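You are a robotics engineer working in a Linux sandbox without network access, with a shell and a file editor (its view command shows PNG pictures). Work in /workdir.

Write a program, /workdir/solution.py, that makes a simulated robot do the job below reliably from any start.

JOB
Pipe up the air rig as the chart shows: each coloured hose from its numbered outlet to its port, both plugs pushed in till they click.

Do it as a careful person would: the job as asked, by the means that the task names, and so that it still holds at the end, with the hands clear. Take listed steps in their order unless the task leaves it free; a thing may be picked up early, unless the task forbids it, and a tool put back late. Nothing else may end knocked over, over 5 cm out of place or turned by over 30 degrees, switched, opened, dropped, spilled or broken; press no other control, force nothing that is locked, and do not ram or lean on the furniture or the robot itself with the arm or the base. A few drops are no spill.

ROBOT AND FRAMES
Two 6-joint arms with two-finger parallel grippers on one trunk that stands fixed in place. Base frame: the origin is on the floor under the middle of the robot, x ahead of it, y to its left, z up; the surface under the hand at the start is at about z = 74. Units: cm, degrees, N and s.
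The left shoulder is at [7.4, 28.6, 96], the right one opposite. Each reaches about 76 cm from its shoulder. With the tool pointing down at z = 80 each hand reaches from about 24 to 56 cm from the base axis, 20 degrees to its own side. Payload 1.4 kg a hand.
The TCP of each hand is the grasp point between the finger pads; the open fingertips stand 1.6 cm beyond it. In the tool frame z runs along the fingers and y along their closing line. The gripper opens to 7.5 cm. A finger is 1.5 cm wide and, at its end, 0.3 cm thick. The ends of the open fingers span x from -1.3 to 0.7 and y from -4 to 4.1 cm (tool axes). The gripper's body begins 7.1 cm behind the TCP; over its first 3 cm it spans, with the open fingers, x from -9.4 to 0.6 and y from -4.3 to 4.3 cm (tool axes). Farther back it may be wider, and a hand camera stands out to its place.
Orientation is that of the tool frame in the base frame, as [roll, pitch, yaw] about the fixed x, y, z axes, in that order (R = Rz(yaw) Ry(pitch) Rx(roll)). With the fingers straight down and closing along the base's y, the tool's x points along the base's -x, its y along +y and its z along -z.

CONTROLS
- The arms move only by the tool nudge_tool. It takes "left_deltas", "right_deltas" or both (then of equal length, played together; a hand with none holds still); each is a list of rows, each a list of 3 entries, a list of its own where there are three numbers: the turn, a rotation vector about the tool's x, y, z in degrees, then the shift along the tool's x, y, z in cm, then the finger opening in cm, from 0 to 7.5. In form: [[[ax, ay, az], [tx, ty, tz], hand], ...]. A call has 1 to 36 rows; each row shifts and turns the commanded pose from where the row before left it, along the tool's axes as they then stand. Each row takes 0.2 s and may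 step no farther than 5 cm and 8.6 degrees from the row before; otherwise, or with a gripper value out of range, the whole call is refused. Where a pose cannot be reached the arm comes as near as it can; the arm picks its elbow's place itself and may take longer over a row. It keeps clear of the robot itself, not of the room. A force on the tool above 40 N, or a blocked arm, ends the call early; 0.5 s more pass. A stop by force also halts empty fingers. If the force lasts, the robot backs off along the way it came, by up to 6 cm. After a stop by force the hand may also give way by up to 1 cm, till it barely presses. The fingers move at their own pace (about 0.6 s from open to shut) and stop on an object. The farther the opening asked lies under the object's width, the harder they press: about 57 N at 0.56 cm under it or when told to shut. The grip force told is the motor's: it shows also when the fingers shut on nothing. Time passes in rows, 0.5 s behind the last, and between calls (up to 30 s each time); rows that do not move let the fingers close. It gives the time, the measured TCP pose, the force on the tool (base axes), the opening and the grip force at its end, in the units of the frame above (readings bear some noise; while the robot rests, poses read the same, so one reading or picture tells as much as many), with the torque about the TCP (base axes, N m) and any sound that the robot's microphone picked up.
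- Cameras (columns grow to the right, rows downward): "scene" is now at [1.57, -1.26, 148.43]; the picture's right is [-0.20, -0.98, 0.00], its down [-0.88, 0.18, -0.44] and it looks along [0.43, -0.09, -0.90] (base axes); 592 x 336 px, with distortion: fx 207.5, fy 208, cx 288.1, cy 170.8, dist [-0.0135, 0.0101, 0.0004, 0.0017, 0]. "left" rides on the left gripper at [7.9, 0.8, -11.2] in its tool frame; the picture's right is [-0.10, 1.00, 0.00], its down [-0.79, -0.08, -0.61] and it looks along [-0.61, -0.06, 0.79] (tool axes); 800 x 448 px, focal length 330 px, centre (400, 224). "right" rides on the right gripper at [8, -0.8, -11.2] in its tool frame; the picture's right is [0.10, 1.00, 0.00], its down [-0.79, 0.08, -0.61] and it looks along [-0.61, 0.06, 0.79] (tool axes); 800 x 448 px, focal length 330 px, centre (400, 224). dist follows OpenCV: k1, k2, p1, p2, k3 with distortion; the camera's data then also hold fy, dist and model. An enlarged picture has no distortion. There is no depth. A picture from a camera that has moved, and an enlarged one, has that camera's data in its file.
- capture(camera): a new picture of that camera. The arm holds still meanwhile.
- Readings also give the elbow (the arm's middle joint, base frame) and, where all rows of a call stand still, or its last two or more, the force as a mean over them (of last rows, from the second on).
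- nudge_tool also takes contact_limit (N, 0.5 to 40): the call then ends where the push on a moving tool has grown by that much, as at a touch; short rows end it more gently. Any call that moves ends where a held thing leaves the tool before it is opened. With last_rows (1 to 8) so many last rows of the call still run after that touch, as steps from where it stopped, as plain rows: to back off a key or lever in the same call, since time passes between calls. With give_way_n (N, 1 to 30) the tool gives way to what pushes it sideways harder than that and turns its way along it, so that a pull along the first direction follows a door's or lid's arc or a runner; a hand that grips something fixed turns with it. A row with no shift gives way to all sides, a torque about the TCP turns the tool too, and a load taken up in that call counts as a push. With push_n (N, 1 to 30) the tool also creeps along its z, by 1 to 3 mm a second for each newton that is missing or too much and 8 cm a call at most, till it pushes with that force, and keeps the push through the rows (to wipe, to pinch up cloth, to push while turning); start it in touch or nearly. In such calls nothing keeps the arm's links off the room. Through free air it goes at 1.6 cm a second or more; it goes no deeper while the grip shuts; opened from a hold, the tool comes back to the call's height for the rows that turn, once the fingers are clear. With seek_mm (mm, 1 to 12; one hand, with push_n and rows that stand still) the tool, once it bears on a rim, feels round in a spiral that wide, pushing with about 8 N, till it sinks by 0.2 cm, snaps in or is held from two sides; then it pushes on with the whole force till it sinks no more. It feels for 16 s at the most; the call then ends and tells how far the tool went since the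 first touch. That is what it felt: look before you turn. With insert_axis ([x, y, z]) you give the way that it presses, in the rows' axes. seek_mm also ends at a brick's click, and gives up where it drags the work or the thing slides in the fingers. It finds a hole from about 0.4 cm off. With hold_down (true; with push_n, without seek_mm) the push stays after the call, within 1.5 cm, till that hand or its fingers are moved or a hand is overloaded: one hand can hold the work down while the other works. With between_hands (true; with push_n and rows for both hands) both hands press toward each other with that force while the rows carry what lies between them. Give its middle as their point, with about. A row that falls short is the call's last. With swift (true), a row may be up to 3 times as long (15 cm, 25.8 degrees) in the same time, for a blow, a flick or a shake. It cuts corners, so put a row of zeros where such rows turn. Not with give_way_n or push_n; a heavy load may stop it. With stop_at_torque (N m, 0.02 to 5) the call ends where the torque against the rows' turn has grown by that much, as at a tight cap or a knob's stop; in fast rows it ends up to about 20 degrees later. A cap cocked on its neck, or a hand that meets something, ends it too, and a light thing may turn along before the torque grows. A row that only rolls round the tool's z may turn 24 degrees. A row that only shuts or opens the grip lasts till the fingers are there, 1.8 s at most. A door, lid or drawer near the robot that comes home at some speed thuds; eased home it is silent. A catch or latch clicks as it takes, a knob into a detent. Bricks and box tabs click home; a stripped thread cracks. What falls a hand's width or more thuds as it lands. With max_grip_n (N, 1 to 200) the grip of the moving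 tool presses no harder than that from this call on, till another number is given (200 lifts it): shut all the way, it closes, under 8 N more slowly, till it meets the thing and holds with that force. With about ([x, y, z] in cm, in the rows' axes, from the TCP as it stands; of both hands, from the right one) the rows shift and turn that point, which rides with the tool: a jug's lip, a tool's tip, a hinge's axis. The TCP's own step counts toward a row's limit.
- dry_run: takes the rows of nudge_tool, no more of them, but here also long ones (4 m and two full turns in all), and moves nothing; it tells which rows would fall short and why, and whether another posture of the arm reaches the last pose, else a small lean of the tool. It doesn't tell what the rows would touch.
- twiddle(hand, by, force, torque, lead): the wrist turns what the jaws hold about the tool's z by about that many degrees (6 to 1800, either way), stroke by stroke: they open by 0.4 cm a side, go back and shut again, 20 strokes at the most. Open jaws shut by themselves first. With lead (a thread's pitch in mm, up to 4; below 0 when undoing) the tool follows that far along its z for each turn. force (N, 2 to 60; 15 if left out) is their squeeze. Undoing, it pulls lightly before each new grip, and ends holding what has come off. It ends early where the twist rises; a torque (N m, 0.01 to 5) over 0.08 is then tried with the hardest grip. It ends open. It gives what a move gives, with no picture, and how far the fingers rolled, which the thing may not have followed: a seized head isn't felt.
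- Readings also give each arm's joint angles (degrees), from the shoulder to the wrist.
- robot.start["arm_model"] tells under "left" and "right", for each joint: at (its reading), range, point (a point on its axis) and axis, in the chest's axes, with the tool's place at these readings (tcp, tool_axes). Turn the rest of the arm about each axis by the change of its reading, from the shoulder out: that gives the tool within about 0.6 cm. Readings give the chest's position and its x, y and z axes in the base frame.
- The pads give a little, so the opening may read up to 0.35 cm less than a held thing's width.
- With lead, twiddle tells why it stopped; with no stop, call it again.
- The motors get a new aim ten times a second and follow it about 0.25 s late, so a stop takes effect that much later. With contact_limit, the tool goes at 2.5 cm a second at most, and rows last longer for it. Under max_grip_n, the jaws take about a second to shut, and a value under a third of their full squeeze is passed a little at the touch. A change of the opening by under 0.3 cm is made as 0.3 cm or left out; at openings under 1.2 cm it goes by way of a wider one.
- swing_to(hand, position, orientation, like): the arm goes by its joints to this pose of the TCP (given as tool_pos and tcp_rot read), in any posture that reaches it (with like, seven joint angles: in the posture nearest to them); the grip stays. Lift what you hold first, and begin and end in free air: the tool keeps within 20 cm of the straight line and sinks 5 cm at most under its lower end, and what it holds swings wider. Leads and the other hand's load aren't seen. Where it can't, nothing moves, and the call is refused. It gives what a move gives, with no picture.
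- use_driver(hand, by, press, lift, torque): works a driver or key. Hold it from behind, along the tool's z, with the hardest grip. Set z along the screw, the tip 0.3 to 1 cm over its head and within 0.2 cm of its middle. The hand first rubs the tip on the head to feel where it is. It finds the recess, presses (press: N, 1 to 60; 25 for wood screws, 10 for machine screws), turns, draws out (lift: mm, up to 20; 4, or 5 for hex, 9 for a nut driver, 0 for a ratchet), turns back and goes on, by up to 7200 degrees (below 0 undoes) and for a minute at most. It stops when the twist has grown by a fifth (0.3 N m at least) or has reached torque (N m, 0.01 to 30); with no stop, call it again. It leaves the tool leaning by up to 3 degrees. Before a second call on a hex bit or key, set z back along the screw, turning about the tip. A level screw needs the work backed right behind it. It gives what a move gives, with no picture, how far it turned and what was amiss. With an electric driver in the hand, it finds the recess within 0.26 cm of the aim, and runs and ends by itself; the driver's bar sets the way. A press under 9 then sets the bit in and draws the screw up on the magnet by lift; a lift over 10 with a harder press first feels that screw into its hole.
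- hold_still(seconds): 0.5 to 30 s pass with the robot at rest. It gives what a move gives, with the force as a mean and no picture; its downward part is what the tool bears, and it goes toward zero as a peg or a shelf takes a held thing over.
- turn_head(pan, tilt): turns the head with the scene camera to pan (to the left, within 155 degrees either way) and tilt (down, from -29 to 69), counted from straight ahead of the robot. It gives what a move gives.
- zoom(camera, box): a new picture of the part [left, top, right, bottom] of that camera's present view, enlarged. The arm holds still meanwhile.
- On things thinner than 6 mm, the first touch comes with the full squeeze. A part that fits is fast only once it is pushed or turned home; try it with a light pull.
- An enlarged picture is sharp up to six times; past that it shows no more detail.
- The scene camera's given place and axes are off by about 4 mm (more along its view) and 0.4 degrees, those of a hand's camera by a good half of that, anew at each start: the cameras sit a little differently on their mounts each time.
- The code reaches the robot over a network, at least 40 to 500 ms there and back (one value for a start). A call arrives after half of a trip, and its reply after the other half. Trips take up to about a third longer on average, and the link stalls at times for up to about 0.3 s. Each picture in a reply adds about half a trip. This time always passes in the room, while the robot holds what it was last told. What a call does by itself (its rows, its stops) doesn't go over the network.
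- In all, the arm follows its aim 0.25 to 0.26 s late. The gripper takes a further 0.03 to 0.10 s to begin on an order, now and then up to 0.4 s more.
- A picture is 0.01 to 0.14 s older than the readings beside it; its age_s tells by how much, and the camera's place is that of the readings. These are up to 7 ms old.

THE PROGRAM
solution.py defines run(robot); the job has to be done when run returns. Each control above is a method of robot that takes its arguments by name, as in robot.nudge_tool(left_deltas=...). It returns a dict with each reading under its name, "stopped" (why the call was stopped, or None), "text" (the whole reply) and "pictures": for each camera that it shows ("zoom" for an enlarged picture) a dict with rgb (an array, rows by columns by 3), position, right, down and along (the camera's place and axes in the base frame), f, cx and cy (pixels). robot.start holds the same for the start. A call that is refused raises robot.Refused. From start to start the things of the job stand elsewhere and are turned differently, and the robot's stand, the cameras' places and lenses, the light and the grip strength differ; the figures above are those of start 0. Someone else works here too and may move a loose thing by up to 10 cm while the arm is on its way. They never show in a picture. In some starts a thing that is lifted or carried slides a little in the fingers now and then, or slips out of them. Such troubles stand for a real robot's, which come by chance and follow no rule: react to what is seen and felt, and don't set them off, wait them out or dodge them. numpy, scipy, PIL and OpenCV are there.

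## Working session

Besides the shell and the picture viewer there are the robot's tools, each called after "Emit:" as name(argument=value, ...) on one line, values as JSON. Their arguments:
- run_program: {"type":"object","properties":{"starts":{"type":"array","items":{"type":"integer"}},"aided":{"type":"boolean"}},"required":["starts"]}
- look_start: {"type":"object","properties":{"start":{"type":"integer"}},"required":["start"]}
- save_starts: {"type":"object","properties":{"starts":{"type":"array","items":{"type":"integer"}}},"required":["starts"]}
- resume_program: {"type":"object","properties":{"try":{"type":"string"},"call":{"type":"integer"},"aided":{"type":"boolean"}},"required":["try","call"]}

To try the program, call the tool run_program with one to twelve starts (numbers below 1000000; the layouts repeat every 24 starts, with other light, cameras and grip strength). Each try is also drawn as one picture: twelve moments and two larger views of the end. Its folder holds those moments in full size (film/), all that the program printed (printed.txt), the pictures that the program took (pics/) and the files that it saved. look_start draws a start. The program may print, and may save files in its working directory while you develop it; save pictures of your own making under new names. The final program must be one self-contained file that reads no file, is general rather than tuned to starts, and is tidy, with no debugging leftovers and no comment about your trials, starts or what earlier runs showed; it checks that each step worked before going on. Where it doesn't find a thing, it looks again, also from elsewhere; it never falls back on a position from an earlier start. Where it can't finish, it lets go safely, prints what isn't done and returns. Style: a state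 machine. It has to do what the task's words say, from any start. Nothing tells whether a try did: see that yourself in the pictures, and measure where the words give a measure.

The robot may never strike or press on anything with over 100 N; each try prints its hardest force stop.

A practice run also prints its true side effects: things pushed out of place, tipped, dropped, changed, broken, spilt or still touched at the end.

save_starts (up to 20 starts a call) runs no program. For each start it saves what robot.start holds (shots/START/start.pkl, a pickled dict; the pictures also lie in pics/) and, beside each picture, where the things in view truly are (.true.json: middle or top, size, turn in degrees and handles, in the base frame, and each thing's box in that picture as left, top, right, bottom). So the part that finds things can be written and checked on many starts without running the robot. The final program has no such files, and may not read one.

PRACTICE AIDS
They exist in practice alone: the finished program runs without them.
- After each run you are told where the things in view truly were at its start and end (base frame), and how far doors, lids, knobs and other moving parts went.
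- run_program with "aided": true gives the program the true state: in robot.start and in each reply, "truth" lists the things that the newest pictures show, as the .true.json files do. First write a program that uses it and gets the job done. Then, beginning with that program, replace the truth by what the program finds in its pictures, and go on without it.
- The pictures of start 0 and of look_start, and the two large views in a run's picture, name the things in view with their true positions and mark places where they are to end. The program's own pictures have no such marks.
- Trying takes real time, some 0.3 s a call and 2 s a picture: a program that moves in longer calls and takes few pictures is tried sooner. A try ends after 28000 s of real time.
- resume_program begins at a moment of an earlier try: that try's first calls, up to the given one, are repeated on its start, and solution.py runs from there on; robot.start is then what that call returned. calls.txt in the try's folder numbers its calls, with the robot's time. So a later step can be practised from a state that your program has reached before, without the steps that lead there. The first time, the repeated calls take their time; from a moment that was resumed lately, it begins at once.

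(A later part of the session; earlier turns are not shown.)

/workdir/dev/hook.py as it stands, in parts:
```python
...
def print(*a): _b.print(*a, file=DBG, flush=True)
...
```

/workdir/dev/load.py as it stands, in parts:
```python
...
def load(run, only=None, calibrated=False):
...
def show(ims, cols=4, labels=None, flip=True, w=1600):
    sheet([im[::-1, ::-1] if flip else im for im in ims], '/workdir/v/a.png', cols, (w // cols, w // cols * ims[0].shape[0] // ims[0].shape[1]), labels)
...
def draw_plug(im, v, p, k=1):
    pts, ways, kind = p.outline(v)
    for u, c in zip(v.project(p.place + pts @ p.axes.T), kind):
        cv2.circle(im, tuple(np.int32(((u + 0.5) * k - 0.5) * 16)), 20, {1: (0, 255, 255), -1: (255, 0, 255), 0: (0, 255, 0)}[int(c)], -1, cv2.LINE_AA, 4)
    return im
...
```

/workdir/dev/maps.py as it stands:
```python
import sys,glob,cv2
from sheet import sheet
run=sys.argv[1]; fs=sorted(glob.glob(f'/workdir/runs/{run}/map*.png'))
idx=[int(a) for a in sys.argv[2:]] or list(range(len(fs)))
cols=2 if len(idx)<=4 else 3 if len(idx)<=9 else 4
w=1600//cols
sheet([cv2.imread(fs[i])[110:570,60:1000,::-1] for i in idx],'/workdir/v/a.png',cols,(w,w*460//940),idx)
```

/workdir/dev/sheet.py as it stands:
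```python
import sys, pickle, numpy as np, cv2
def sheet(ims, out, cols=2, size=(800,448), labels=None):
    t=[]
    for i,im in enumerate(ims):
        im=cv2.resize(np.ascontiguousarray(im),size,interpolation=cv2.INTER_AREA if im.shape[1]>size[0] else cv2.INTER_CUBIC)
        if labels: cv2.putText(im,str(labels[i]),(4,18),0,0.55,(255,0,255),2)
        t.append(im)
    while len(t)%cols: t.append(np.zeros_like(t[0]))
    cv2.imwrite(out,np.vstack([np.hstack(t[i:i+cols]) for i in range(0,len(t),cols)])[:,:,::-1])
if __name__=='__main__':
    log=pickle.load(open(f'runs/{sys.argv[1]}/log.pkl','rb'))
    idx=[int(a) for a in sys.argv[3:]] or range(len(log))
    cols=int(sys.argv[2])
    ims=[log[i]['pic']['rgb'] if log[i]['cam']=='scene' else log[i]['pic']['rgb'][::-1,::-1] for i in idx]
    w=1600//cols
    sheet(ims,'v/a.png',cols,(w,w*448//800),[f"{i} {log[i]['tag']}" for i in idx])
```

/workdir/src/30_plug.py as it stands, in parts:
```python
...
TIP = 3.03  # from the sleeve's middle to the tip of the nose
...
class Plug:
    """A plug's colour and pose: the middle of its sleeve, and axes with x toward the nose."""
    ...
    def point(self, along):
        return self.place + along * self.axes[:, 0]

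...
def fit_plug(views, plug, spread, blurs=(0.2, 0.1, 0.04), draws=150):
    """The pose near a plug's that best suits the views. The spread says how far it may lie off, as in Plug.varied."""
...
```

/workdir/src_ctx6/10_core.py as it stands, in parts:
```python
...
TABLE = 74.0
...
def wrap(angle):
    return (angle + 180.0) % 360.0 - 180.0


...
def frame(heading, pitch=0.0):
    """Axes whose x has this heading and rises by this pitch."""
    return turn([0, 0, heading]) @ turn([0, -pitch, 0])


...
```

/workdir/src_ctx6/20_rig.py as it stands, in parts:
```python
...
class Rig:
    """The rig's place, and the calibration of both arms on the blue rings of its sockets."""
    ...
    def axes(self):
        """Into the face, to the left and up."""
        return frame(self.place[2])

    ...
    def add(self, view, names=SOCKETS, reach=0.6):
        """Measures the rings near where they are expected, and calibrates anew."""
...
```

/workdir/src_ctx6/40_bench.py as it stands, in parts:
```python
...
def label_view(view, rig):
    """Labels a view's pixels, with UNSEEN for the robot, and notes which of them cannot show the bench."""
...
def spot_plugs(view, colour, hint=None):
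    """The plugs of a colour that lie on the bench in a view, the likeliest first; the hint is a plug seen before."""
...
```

View /workdir/v/b.png

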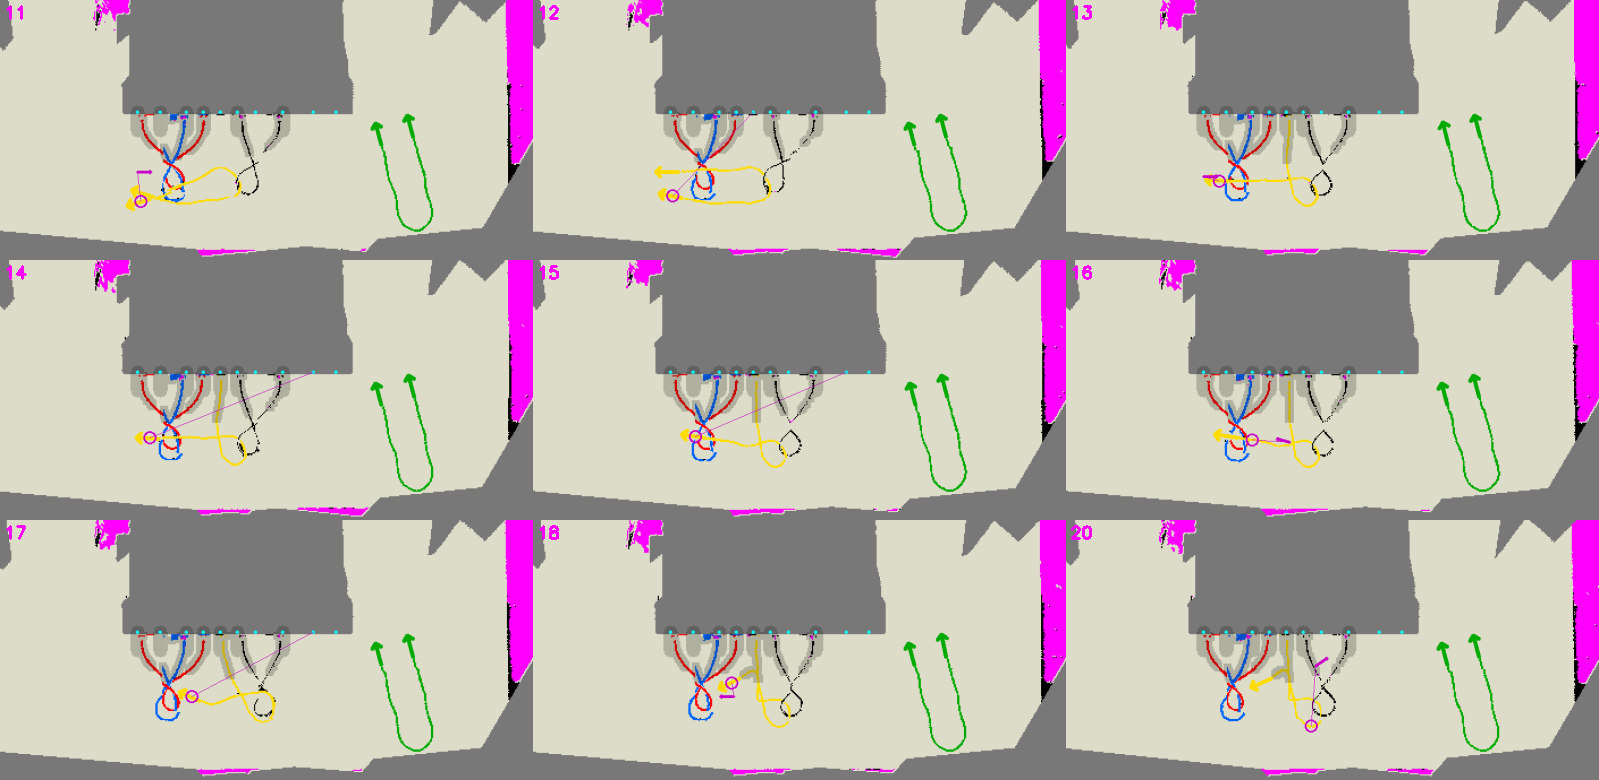

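```bash
cd /workdir/dev && cat > t_hov2.py <<'E'
from load import *
run=sys.argv[1]; ks=[int(k)+1 for k in sys.argv[2].split(',')]
arms,views=load(run,lambda i,l:l['tag'] in('take_plug','take_hose') and l['k'] in ks,True)
ims=[];labs=[]
for v in views:
    rig=Rig(arms); rig.place=v.log['rig']; arms['left'].other=arms['right']; arms['right'].other=arms['left']
    for s,a in arms.items(): a.q=v.log['qs'][s]
    label_view(v,rig); im=v.rgb.copy()
    for c in sys.argv[3].split(','):
        for p in spot_plugs(v,c): print(v.log['k']-1,c,p.place,round(p.heading),round(p.score,2)); draw_plug(im,v,p)
        print('   true',[(t['centre'],t['yaw']+90,t['tilt']) for t in v.log['truth'] if t['name']==c+' hose plug' and t['centre'][2]<77.3], 'tool',v.tool[0])
    ims.append(im); labs.append(v.log['k']-1)
show(ims,2 if len(ims)<=4 else 3,labs)
E
OMP_NUM_THREADS=1 python t_hov2.py 030_start20 15,18,19,20 yellow; cp ../v/a.png ../v/b.png; python maps.py 030_start20 0 1 2 3 4 5 6 7 8
```

```text
   true [([34.5, 29.1, 75.4], 100.0, 60)] tool [32.64 27.42 81.78]
   true [([37.3, 20.7, 75.5], 113.0, 59)] tool [36.68 19.04 80.8 ]
   true [([37.3, 20.7, 75.5], 113.0, 59)] tool [36.82 19.57 81.84]
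   true [([37.3, 20.7, 75.5], 113.0, 59)] tool [26.49  9.28 81.74]
```

View /workdir/v/b.png

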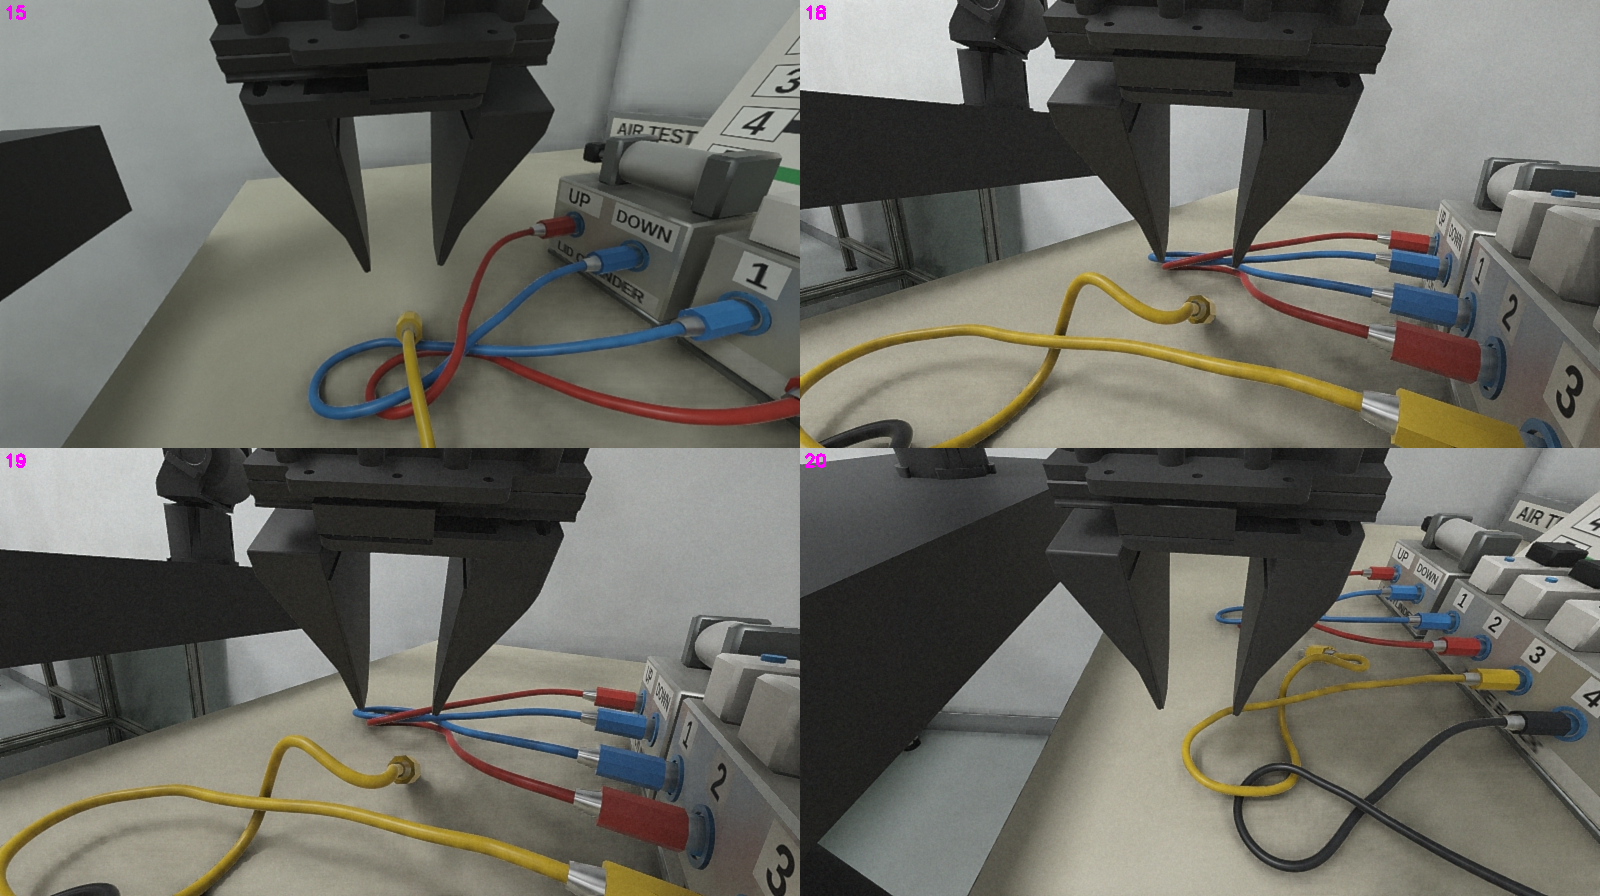

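View /workdir/v/a.png

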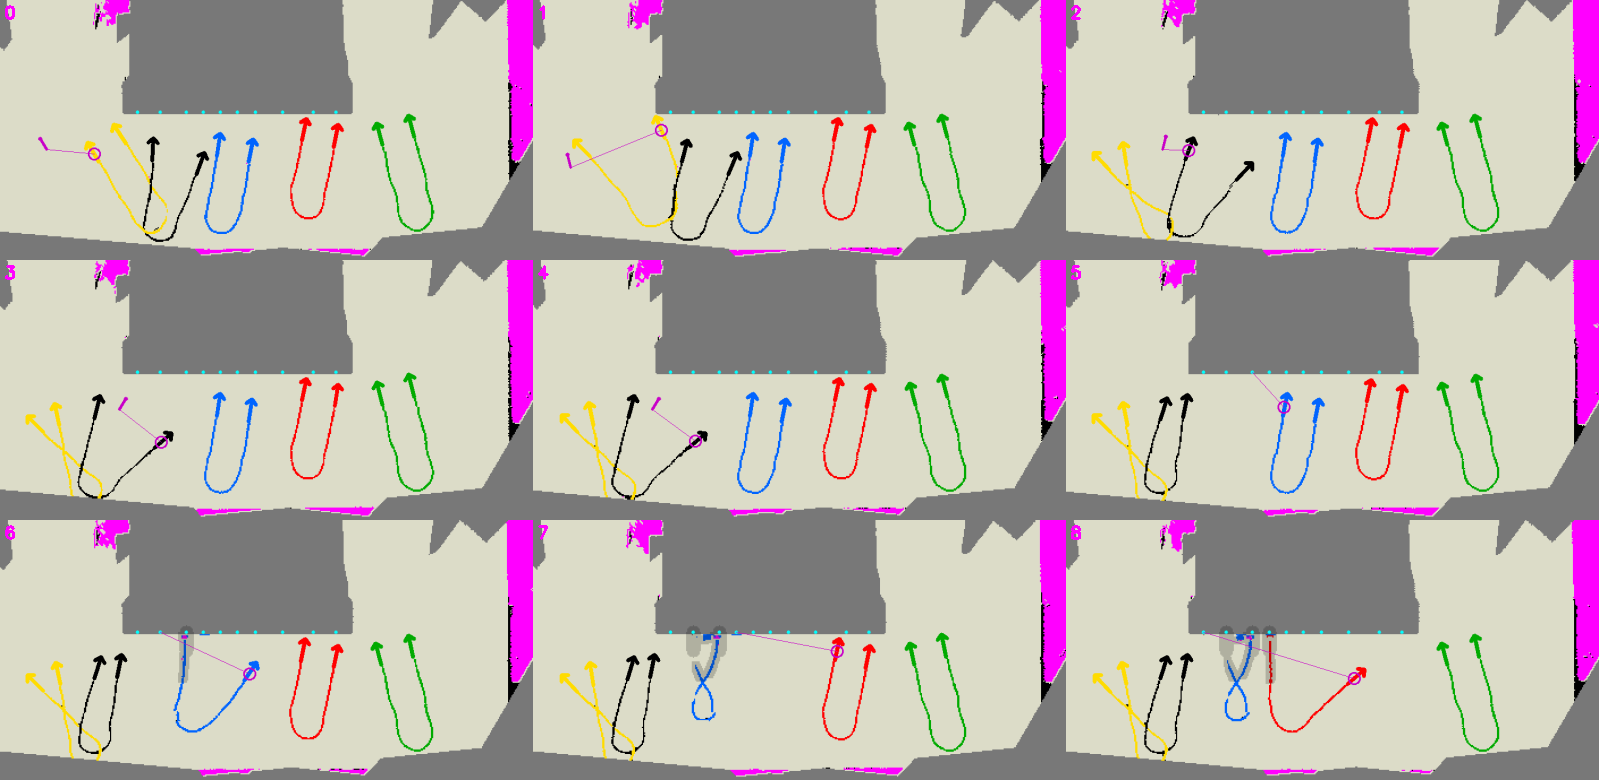

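```bash
cd /workdir && grep "^#\|Trouble\|TEXT\|  > " runs/030_start18/dbg.txt | cut -c1-150 | sed -n '/^#10 /,$p'; cd dev; python maps.py 030_start18 14 15 16 17 18 19 20 21 22 23 24 25
```

```text
#10 call 452 t 809 n=5 cpu 0.0 left black [36.6  22.79] h45 t30 o3.0  -> CLAMP SHUT
  > withdraw 483
  > put_back 484
  TEXT 485 lay nudge_tool [] stopped in row 7 (left hand): the force on the tool passed its limit at 40 N (the readings are from after the 
Trouble: a move was stopped: stopped in row 7 (left hand): the force on the tool passed its limit at 40 N (the readings are from after the stop); the 
  > recover 485
#11 call 506 t 910 n=5 cpu 0.1 right black r2.2 [ 45.77 -12.86] h-6 t39 o2.6  -> (array([ 41., -15.]), -45)
#12 call 539 t 966 n=5 cpu 0.0 right black [ 40.84 -14.02] h-60 t30 o3.0  -> CLAMP SHUT
#13 call 583 t 1046 n=4 cpu 0.0 left yellow [38.16 35.03] h-50 t30 o3.0  -> 3
#14 call 627 t 1123 n=2 cpu 2.7 left yellow [30.86  1.64] h358 t15 o2.5 HOSE -> (array([ 32.39, -10.66]), 318)
#15 call 661 t 1184 n=2 cpu 0.1 left yellow [33.16 -0.41] h348 t15 o2.5 HOSE -> (array([30.85,  2.27]), 588)
#16 call 695 t 1248 n=2 cpu 0.2 right yellow [32.35  4.73] h140 t15 o2.5 HOSE -> (array([34.92,  1.87]), 56)
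Trouble: the fingers shut on 0.0 cm
  > recover 705
#17 call 726 t 1301 n=2 cpu 0.1 right yellow [33.31  3.94] h144 t15 o2.5 HOSE -> (array([33.88,  1.32]), 413)
#18 call 762 t 1366 n=2 cpu 0.1 right yellow [34.03  0.94] h123 t15 o2.5 HOSE -> (array([30.74,  2.33]), 364)
  TEXT 776 lay nudge_tool ["right hand out of reach, approached as far as the arm can: row 1 (row 1: the arm would meet the robot's body; short by 0.5
  TEXT 777 lay swing_to ['heard: pop'] 
  TEXT 778 lay nudge_tool ["right hand out of reach, approached as far as the arm can: row 2 (row 2: the arm would meet the robot's body; short by 1.4
#19 call 798 t 1429 n=4 cpu 0.4 right yellow [37.12 -3.  ] h-27 t15 o2.5 HOSE -> (array([29.76,  2.84]), -37)
#20 call 831 t 1484 n=3 cpu 0.0 left yellow [35.35 -5.42] h-64 t30 o3.0  -> 3
#21 call 872 t 1558 n=2 cpu 0.2 left yellow [31.15  8.43] h20 t15 o2.2 HOSE -> (array([21.6 , -4.96]), 269)
#22 call 906 t 1618 n=2 cpu 0.7 left yellow [26.5  -5.91] h-166 t15 o2.5 HOSE -> (array([30.8 , -5.74]), -376)
#23 call 940 t 1686 n=2 cpu 0.2 right yellow [33.08 -1.64] h143 t15 o2.5 HOSE -> (array([34.86, -0.25]), 53)
#24 call 973 t 1748 n=2 cpu 0.5 left yellow [25.02 -4.86] h-161 t15 o2.5 HOSE -> (array([30.23, -7.21]), -45)
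#25 call 1006 t 1806 n=3 cpu 0.0 right yellow [ 36.69 -15.65] h-43 t30 o3.0  -> SWING OVER
  > withdraw 1031
  > withdraw 1051
  > put_back 1052
#26 call 1075 t 1934 n=3 cpu 0.0 right yellow [ 36.91 -15.81] h-44 t30 o3.0  -> SWING OVER
  > withdraw 1102
  > withdraw 1116
  > put_back 1117
#27 call 1140 t 2057 n=3 cpu 0.2 right yellow [ 33.83 -13.14] h-48 t15 o2.5 HOSE -> (array([ 29.95, -14.2 ]), -64)
#28 call 1174 t 2114 n=3 cpu 0.0 right yellow [ 31.65 -18.15] h-66 t30 o3.0  -> SWING OVER
#29 call 1218 t 2193 n=2 cpu 0.0 right green [ 39.2  -27.21] h22 t30 o3.0  -> SWING HOME
#30 call 1262 t 2271 n=1 cpu 0.0 right green [ 42.63 -34.32] h-9 t30 o3.0  -> 5
```

View /workdir/v/a.png

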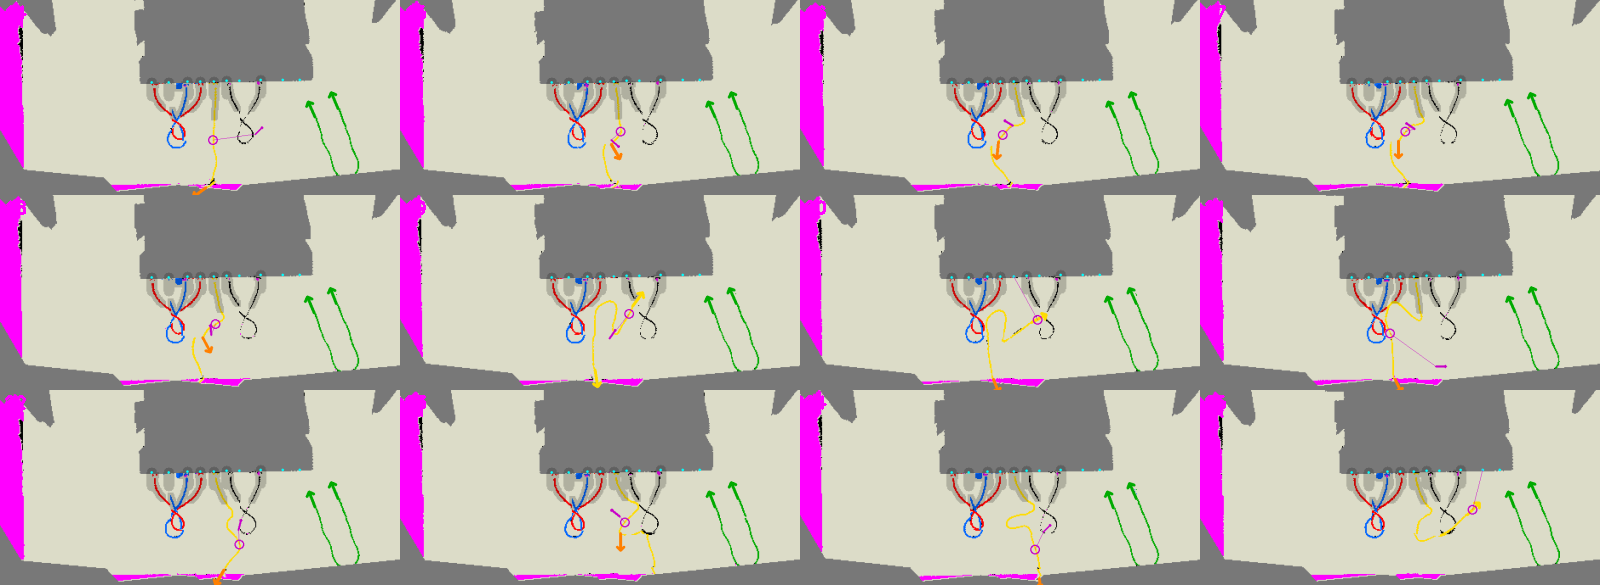

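```bash
cd /workdir/dev; python maps.py 030_start18 0 1 2 3 4 10 11 12 13; cp ../v/a.png ../v/b.png; cat > t_tr.py <<'E'
import pickle,sys
d=pickle.load(open(f'/workdir/runs/{sys.argv[1]}/log.pkl','rb')); last=None
for l in d['log']:
    if int(sys.argv[3])<=l['k']<=int(sys.argv[4]) and l['truth']:
        s=[(t['centre'],t['yaw']+90,t['tilt']) for t in l['truth'] if t['name']==sys.argv[2]+' hose plug']
        if s and s!=last: print(l['k'],l['tag'],s); last=s
E
python t_tr.py 030_start18 yellow 13 14
```

```text
13 take_plug [([39.7, 33.6, 74.6], -54.0, 90), ([42.8, 40.0, 74.7], -1.0, 87)]
14 align [([44.0, 0.9, 77.2], 0.0, 89), ([16.1, 13.1, 70.0], 192.0, 37)]
14 survey [([47.4, 0.6, 77.6], 1.0, 89), ([16.0, 7.0, 56.1], -64.0, 7)]
```

View /workdir/v/b.png

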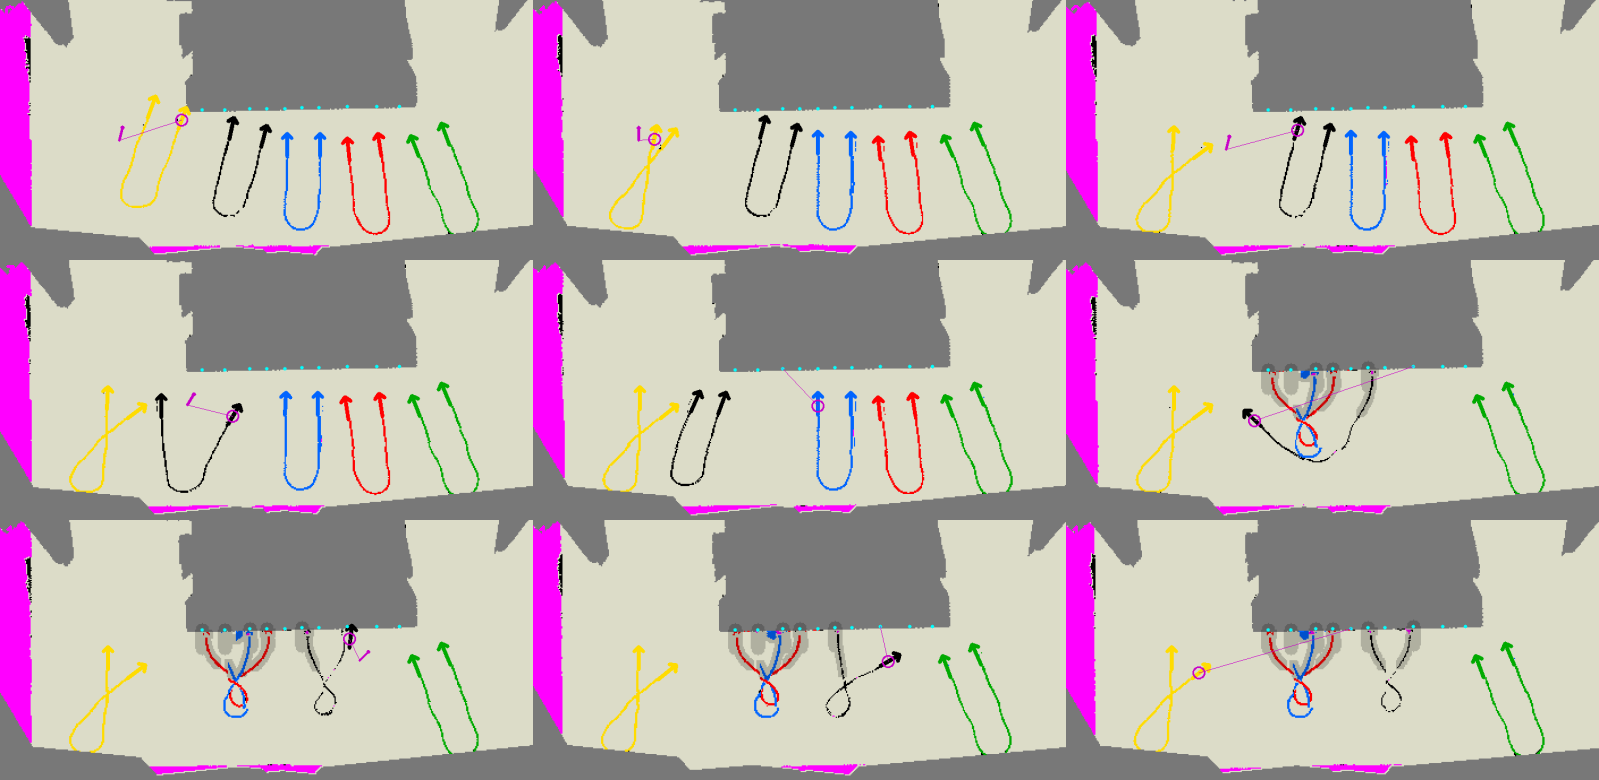

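```bash
cd /workdir/dev && cat > t_rais2.py <<'E'
from load import *
import re,os
def variants(v,hint):
    out={}
    out['old']=fit_plug([v], hint, [0.6, 0.5, 0, min(8 * hint.rise, 8), 6])
    low=np.degrees(np.arcsin(min((hint.rise+0.8)/TIP,1)))
    for name,up in(('new0',0),('new2',.2)):
        out[name]=max((fit_plug([v],Plug(hint.colour,hint.place,frame(hint.heading,-p)),[0.6,0.5,up,4,6]) for p in np.arange(0,low,8)),key=lambda p:p.score)
    return out
for run in sorted(os.listdir('../runs')):
    if run<'027': continue
    H={}
    for l in open(f'../runs/{run}/dbg.txt'):
        m=re.match(r'#(\d+) .* (left|right) (\w+) r(\S+) \[(.*?)\] h(\S+) t(\d+) o\S+  ->',l)
        if m: H[int(m[1])+1]=(m[3],float(m[4]),np.array(m[5].split(),float),float(m[6]))
    if not H: continue
    arms,views=load(run,lambda i,l:l['tag']=='take_plug' and l['k'] in H,True); seen=set()
    for v in views:
        k=v.log['k']
        if k in seen: continue
        seen.add(k); c,r,xy,h=H[k]
        ts=[t for t in v.log['truth'] if t['name']==c+' hose plug']
        if not ts: continue
        t=min(ts,key=lambda t:np.linalg.norm(t['centre'][:2]-xy)); 
        if abs(wrap(t['yaw']+90-h))>90 and abs(t['tilt']-90)>4: h+=180
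        o=variants(v,Plug(c,np.r_[xy,TABLE+.65+r],frame(h)))
        g=np.r_[48.6+5*round((v.log['rig'][0]-48)/5)-v.log['rig'][0],-4.41+5*round((v.log['rig'][1]+4.41)/5)-v.log['rig'][1],0]
        print(run,k-1,c,'r',r,'true z %.1f pitch %d'%(t['centre'][2],t['tilt']-90),*['| %s %s p%.0f s%.2f'%(n,np.round(p.point(.6)+g-t['centre'],1),np.degrees(np.arcsin(p.axes[2,0])),p.score) for n,p in o.items()])
E
OMP_NUM_THREADS=1 python t_rais2.py
```

```text
Traceback (most recent call last):
  File "/workdir/dev/t_rais2.py", line 13, in <module>
    for l in open(f'../runs/{run}/dbg.txt'):
             ~~~~^^^^^^^^^^^^^^^^^^^^^^^^^^
FileNotFoundError: [Errno 2] No such file or directory: '../runs/028_start8/dbg.txt'
```

```bash
cd /workdir/dev && sed -i "s/if run<'027': continue/if run<'027' or run[:3]=='028': continue/" t_rais2.py && OMP_NUM_THREADS=1 python t_rais2.py
```

```text
029_start16 8 black r 0.4 true z 75.2 pitch -8 | old [-0.   0.  -0.2] p-7 s0.52 | new0 [-0.   0.  -0.3] p-8 s0.53 | new2 [-0.   0.1 -0.3] p-8 s0.53
029_start16 10 black r 0.6 true z 75.5 pitch -10 | old [ 0.   0.2 -0.3] p-9 s0.53 | new0 [ 0.   0.3 -0.5] p-10 s0.54 | new2 [ 0.   0.3 -0.4] p-10 s0.54
029_start16 13 yellow r 0.3 true z 74.6 pitch 0 | old [-0.2 -0.   0.3] p-1 s0.57 | new0 [-0.3 -0.   0.4] p-1 s0.58 | new2 [-0.1 -0.1  0.2] p-1 s0.58
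029_start2 9 black r 0.3 true z 74.9 pitch -15 | old [ 0.3 -0.1 -0.1] p-15 s0.53 | new0 [ 0.3 -0.1 -0.1] p-17 s0.57 | new2 [ 0.3 -0.2 -0.2] p-17 s0.57
029_start2 10 black r 0.3 true z 74.9 pitch -13 | old [ 0.1  1.  -0.1] p-11 s0.57 | new0 [ 0.1  1.1 -0.2] p-12 s0.58 | new2 [0.1 0.8 0. ] p-12 s0.60
029_start9 1 black r 0.7 true z 74.6 pitch 0 | old [-0.5  0.4  0.7] p-3 s0.53 | new0 [-0.5  0.4  0.7] p-3 s0.54 | new2 [-0.2  0.1  0.4] p-2 s0.57
029_start9 13 yellow r 0.6 true z 75.1 pitch -19 | old [-0.1 -0.6  0.3] p12 s0.42 | new0 [-0.1 -0.7  0.3] p11 s0.41 | new2 [ 0.  -0.1 -0.2] p9 s0.43
030_start18 11 black r 2.2 true z 77.5 pitch 3 | old [ 1.2 -0.2 -0.6] p2 s0.55 | new0 [ 1.2 -0.2 -0.6] p2 s0.54 | new2 [ 0.8 -0.2 -0.4] p0 s0.55
030_start20 0 yellow r 0.2 true z 74.6 pitch 0 | old [-0.2 -0.   0.2] p-2 s0.55 | new0 [-0.3 -0.   0.2] p-4 s0.55 | new2 [-0.   0.1 -0.1] p-3 s0.57
030_start20 13 yellow r 0.2 true z 74.9 pitch -13 | old [ 0.  -0.4 -0.1] p-8 s0.53 | new0 [ 0.  -0.5 -0.1] p-14 s0.56 | new2 [ 0.  -0.6 -0.2] p-14 s0.56
030_start20 14 yellow r 0.3 true z 74.9 pitch -13 | old [ 0.1  0.3 -0.1] p-10 s0.55 | new0 [ 0.1  0.4 -0.1] p-12 s0.56 | new2 [ 0.1  0.3 -0.1] p-12 s0.56
030_start20 15 yellow r 0.7 true z 75.4 pitch -30 | old [ 0.   0.2 -0.2] p-10 s0.25 | new0 [ 0.2  0.9 -0.6] p-25 s0.46 | new2 [ 0.1  0.7 -0.4] p-27 s0.47
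030_start20 17 yellow r 0.2 true z 74.9 pitch -15 | old [ 0.2  0.4 -0.2] p-10 s0.53 | new0 [ 0.3  0.4 -0.3] p-15 s0.57 | new2 [ 0.3  0.3 -0.3] p-15 s0.57
030_start20 18 yellow r 0.7 true z 75.5 pitch -31 | old [-0.8  1.1 -0.2] p-1 s0.24 | new0 [-1.   1.4 -0.4] p-2 s0.24 | new2 [-0.6  0.6  0.1] p-3 s0.24
030_start20 19 yellow r 0.9 true z 75.5 pitch -31 | old [-0.4  1.1  0. ] p-3 s0.25 | new0 [-0.4  1.1  0. ] p-3 s0.25 | new2 [-0.4  1.5  0. ] p-29 s0.36
030_start20 24 yellow r 0.9 true z 75.5 pitch -31 | old [-0.7  0.6  0. ] p-2 s0.25 | new0 [-0.7  0.6  0. ] p-2 s0.25 | new2 [-0.8  1.1 -0.1] p-29 s0.39
030_start20 25 yellow r 0.8 true z 75.5 pitch -31 | old [-1.   0.5 -0.1] p-3 s0.24 | new0 [-1.   0.5 -0.1] p-3 s0.24 | new2 [-1.3  1.4 -0.4] p-27 s0.41
030_start21 18 green r 0.4 true z 74.6 pitch 0 | old [-0.2  0.1  0.4] p-2 s0.47 | new0 [-0.  -0.   0.3] p-2 s0.47 | new2 [-0.  -0.   0.2] p-1 s0.47
030_start22 2 red r 0.4 true z 74.6 pitch 0 | old [-0.4 -0.   0.4] p-1 s0.55 | new0 [-0.4 -0.   0.4] p-1 s0.55 | new2 [-0.1  0.2  0.2] p-1 s0.57
030_start4 10 yellow r 0.2 true z 74.6 pitch 0 | old [ 0.1 -0.   0.2] p-0 s0.58 | new0 [ 0.1 -0.   0.2] p-1 s0.58 | new2 [ 0.3 -0.2  0.1] p0 s0.58
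030_start8 17 green r 0.3 true z 74.6 pitch 0 | old [-0.4  0.2  0.3] p-1 s0.47 | new0 [-0.4  0.2  0.3] p-2 s0.47 | new2 [-0.2  0.1  0.2] p-1 s0.48
```

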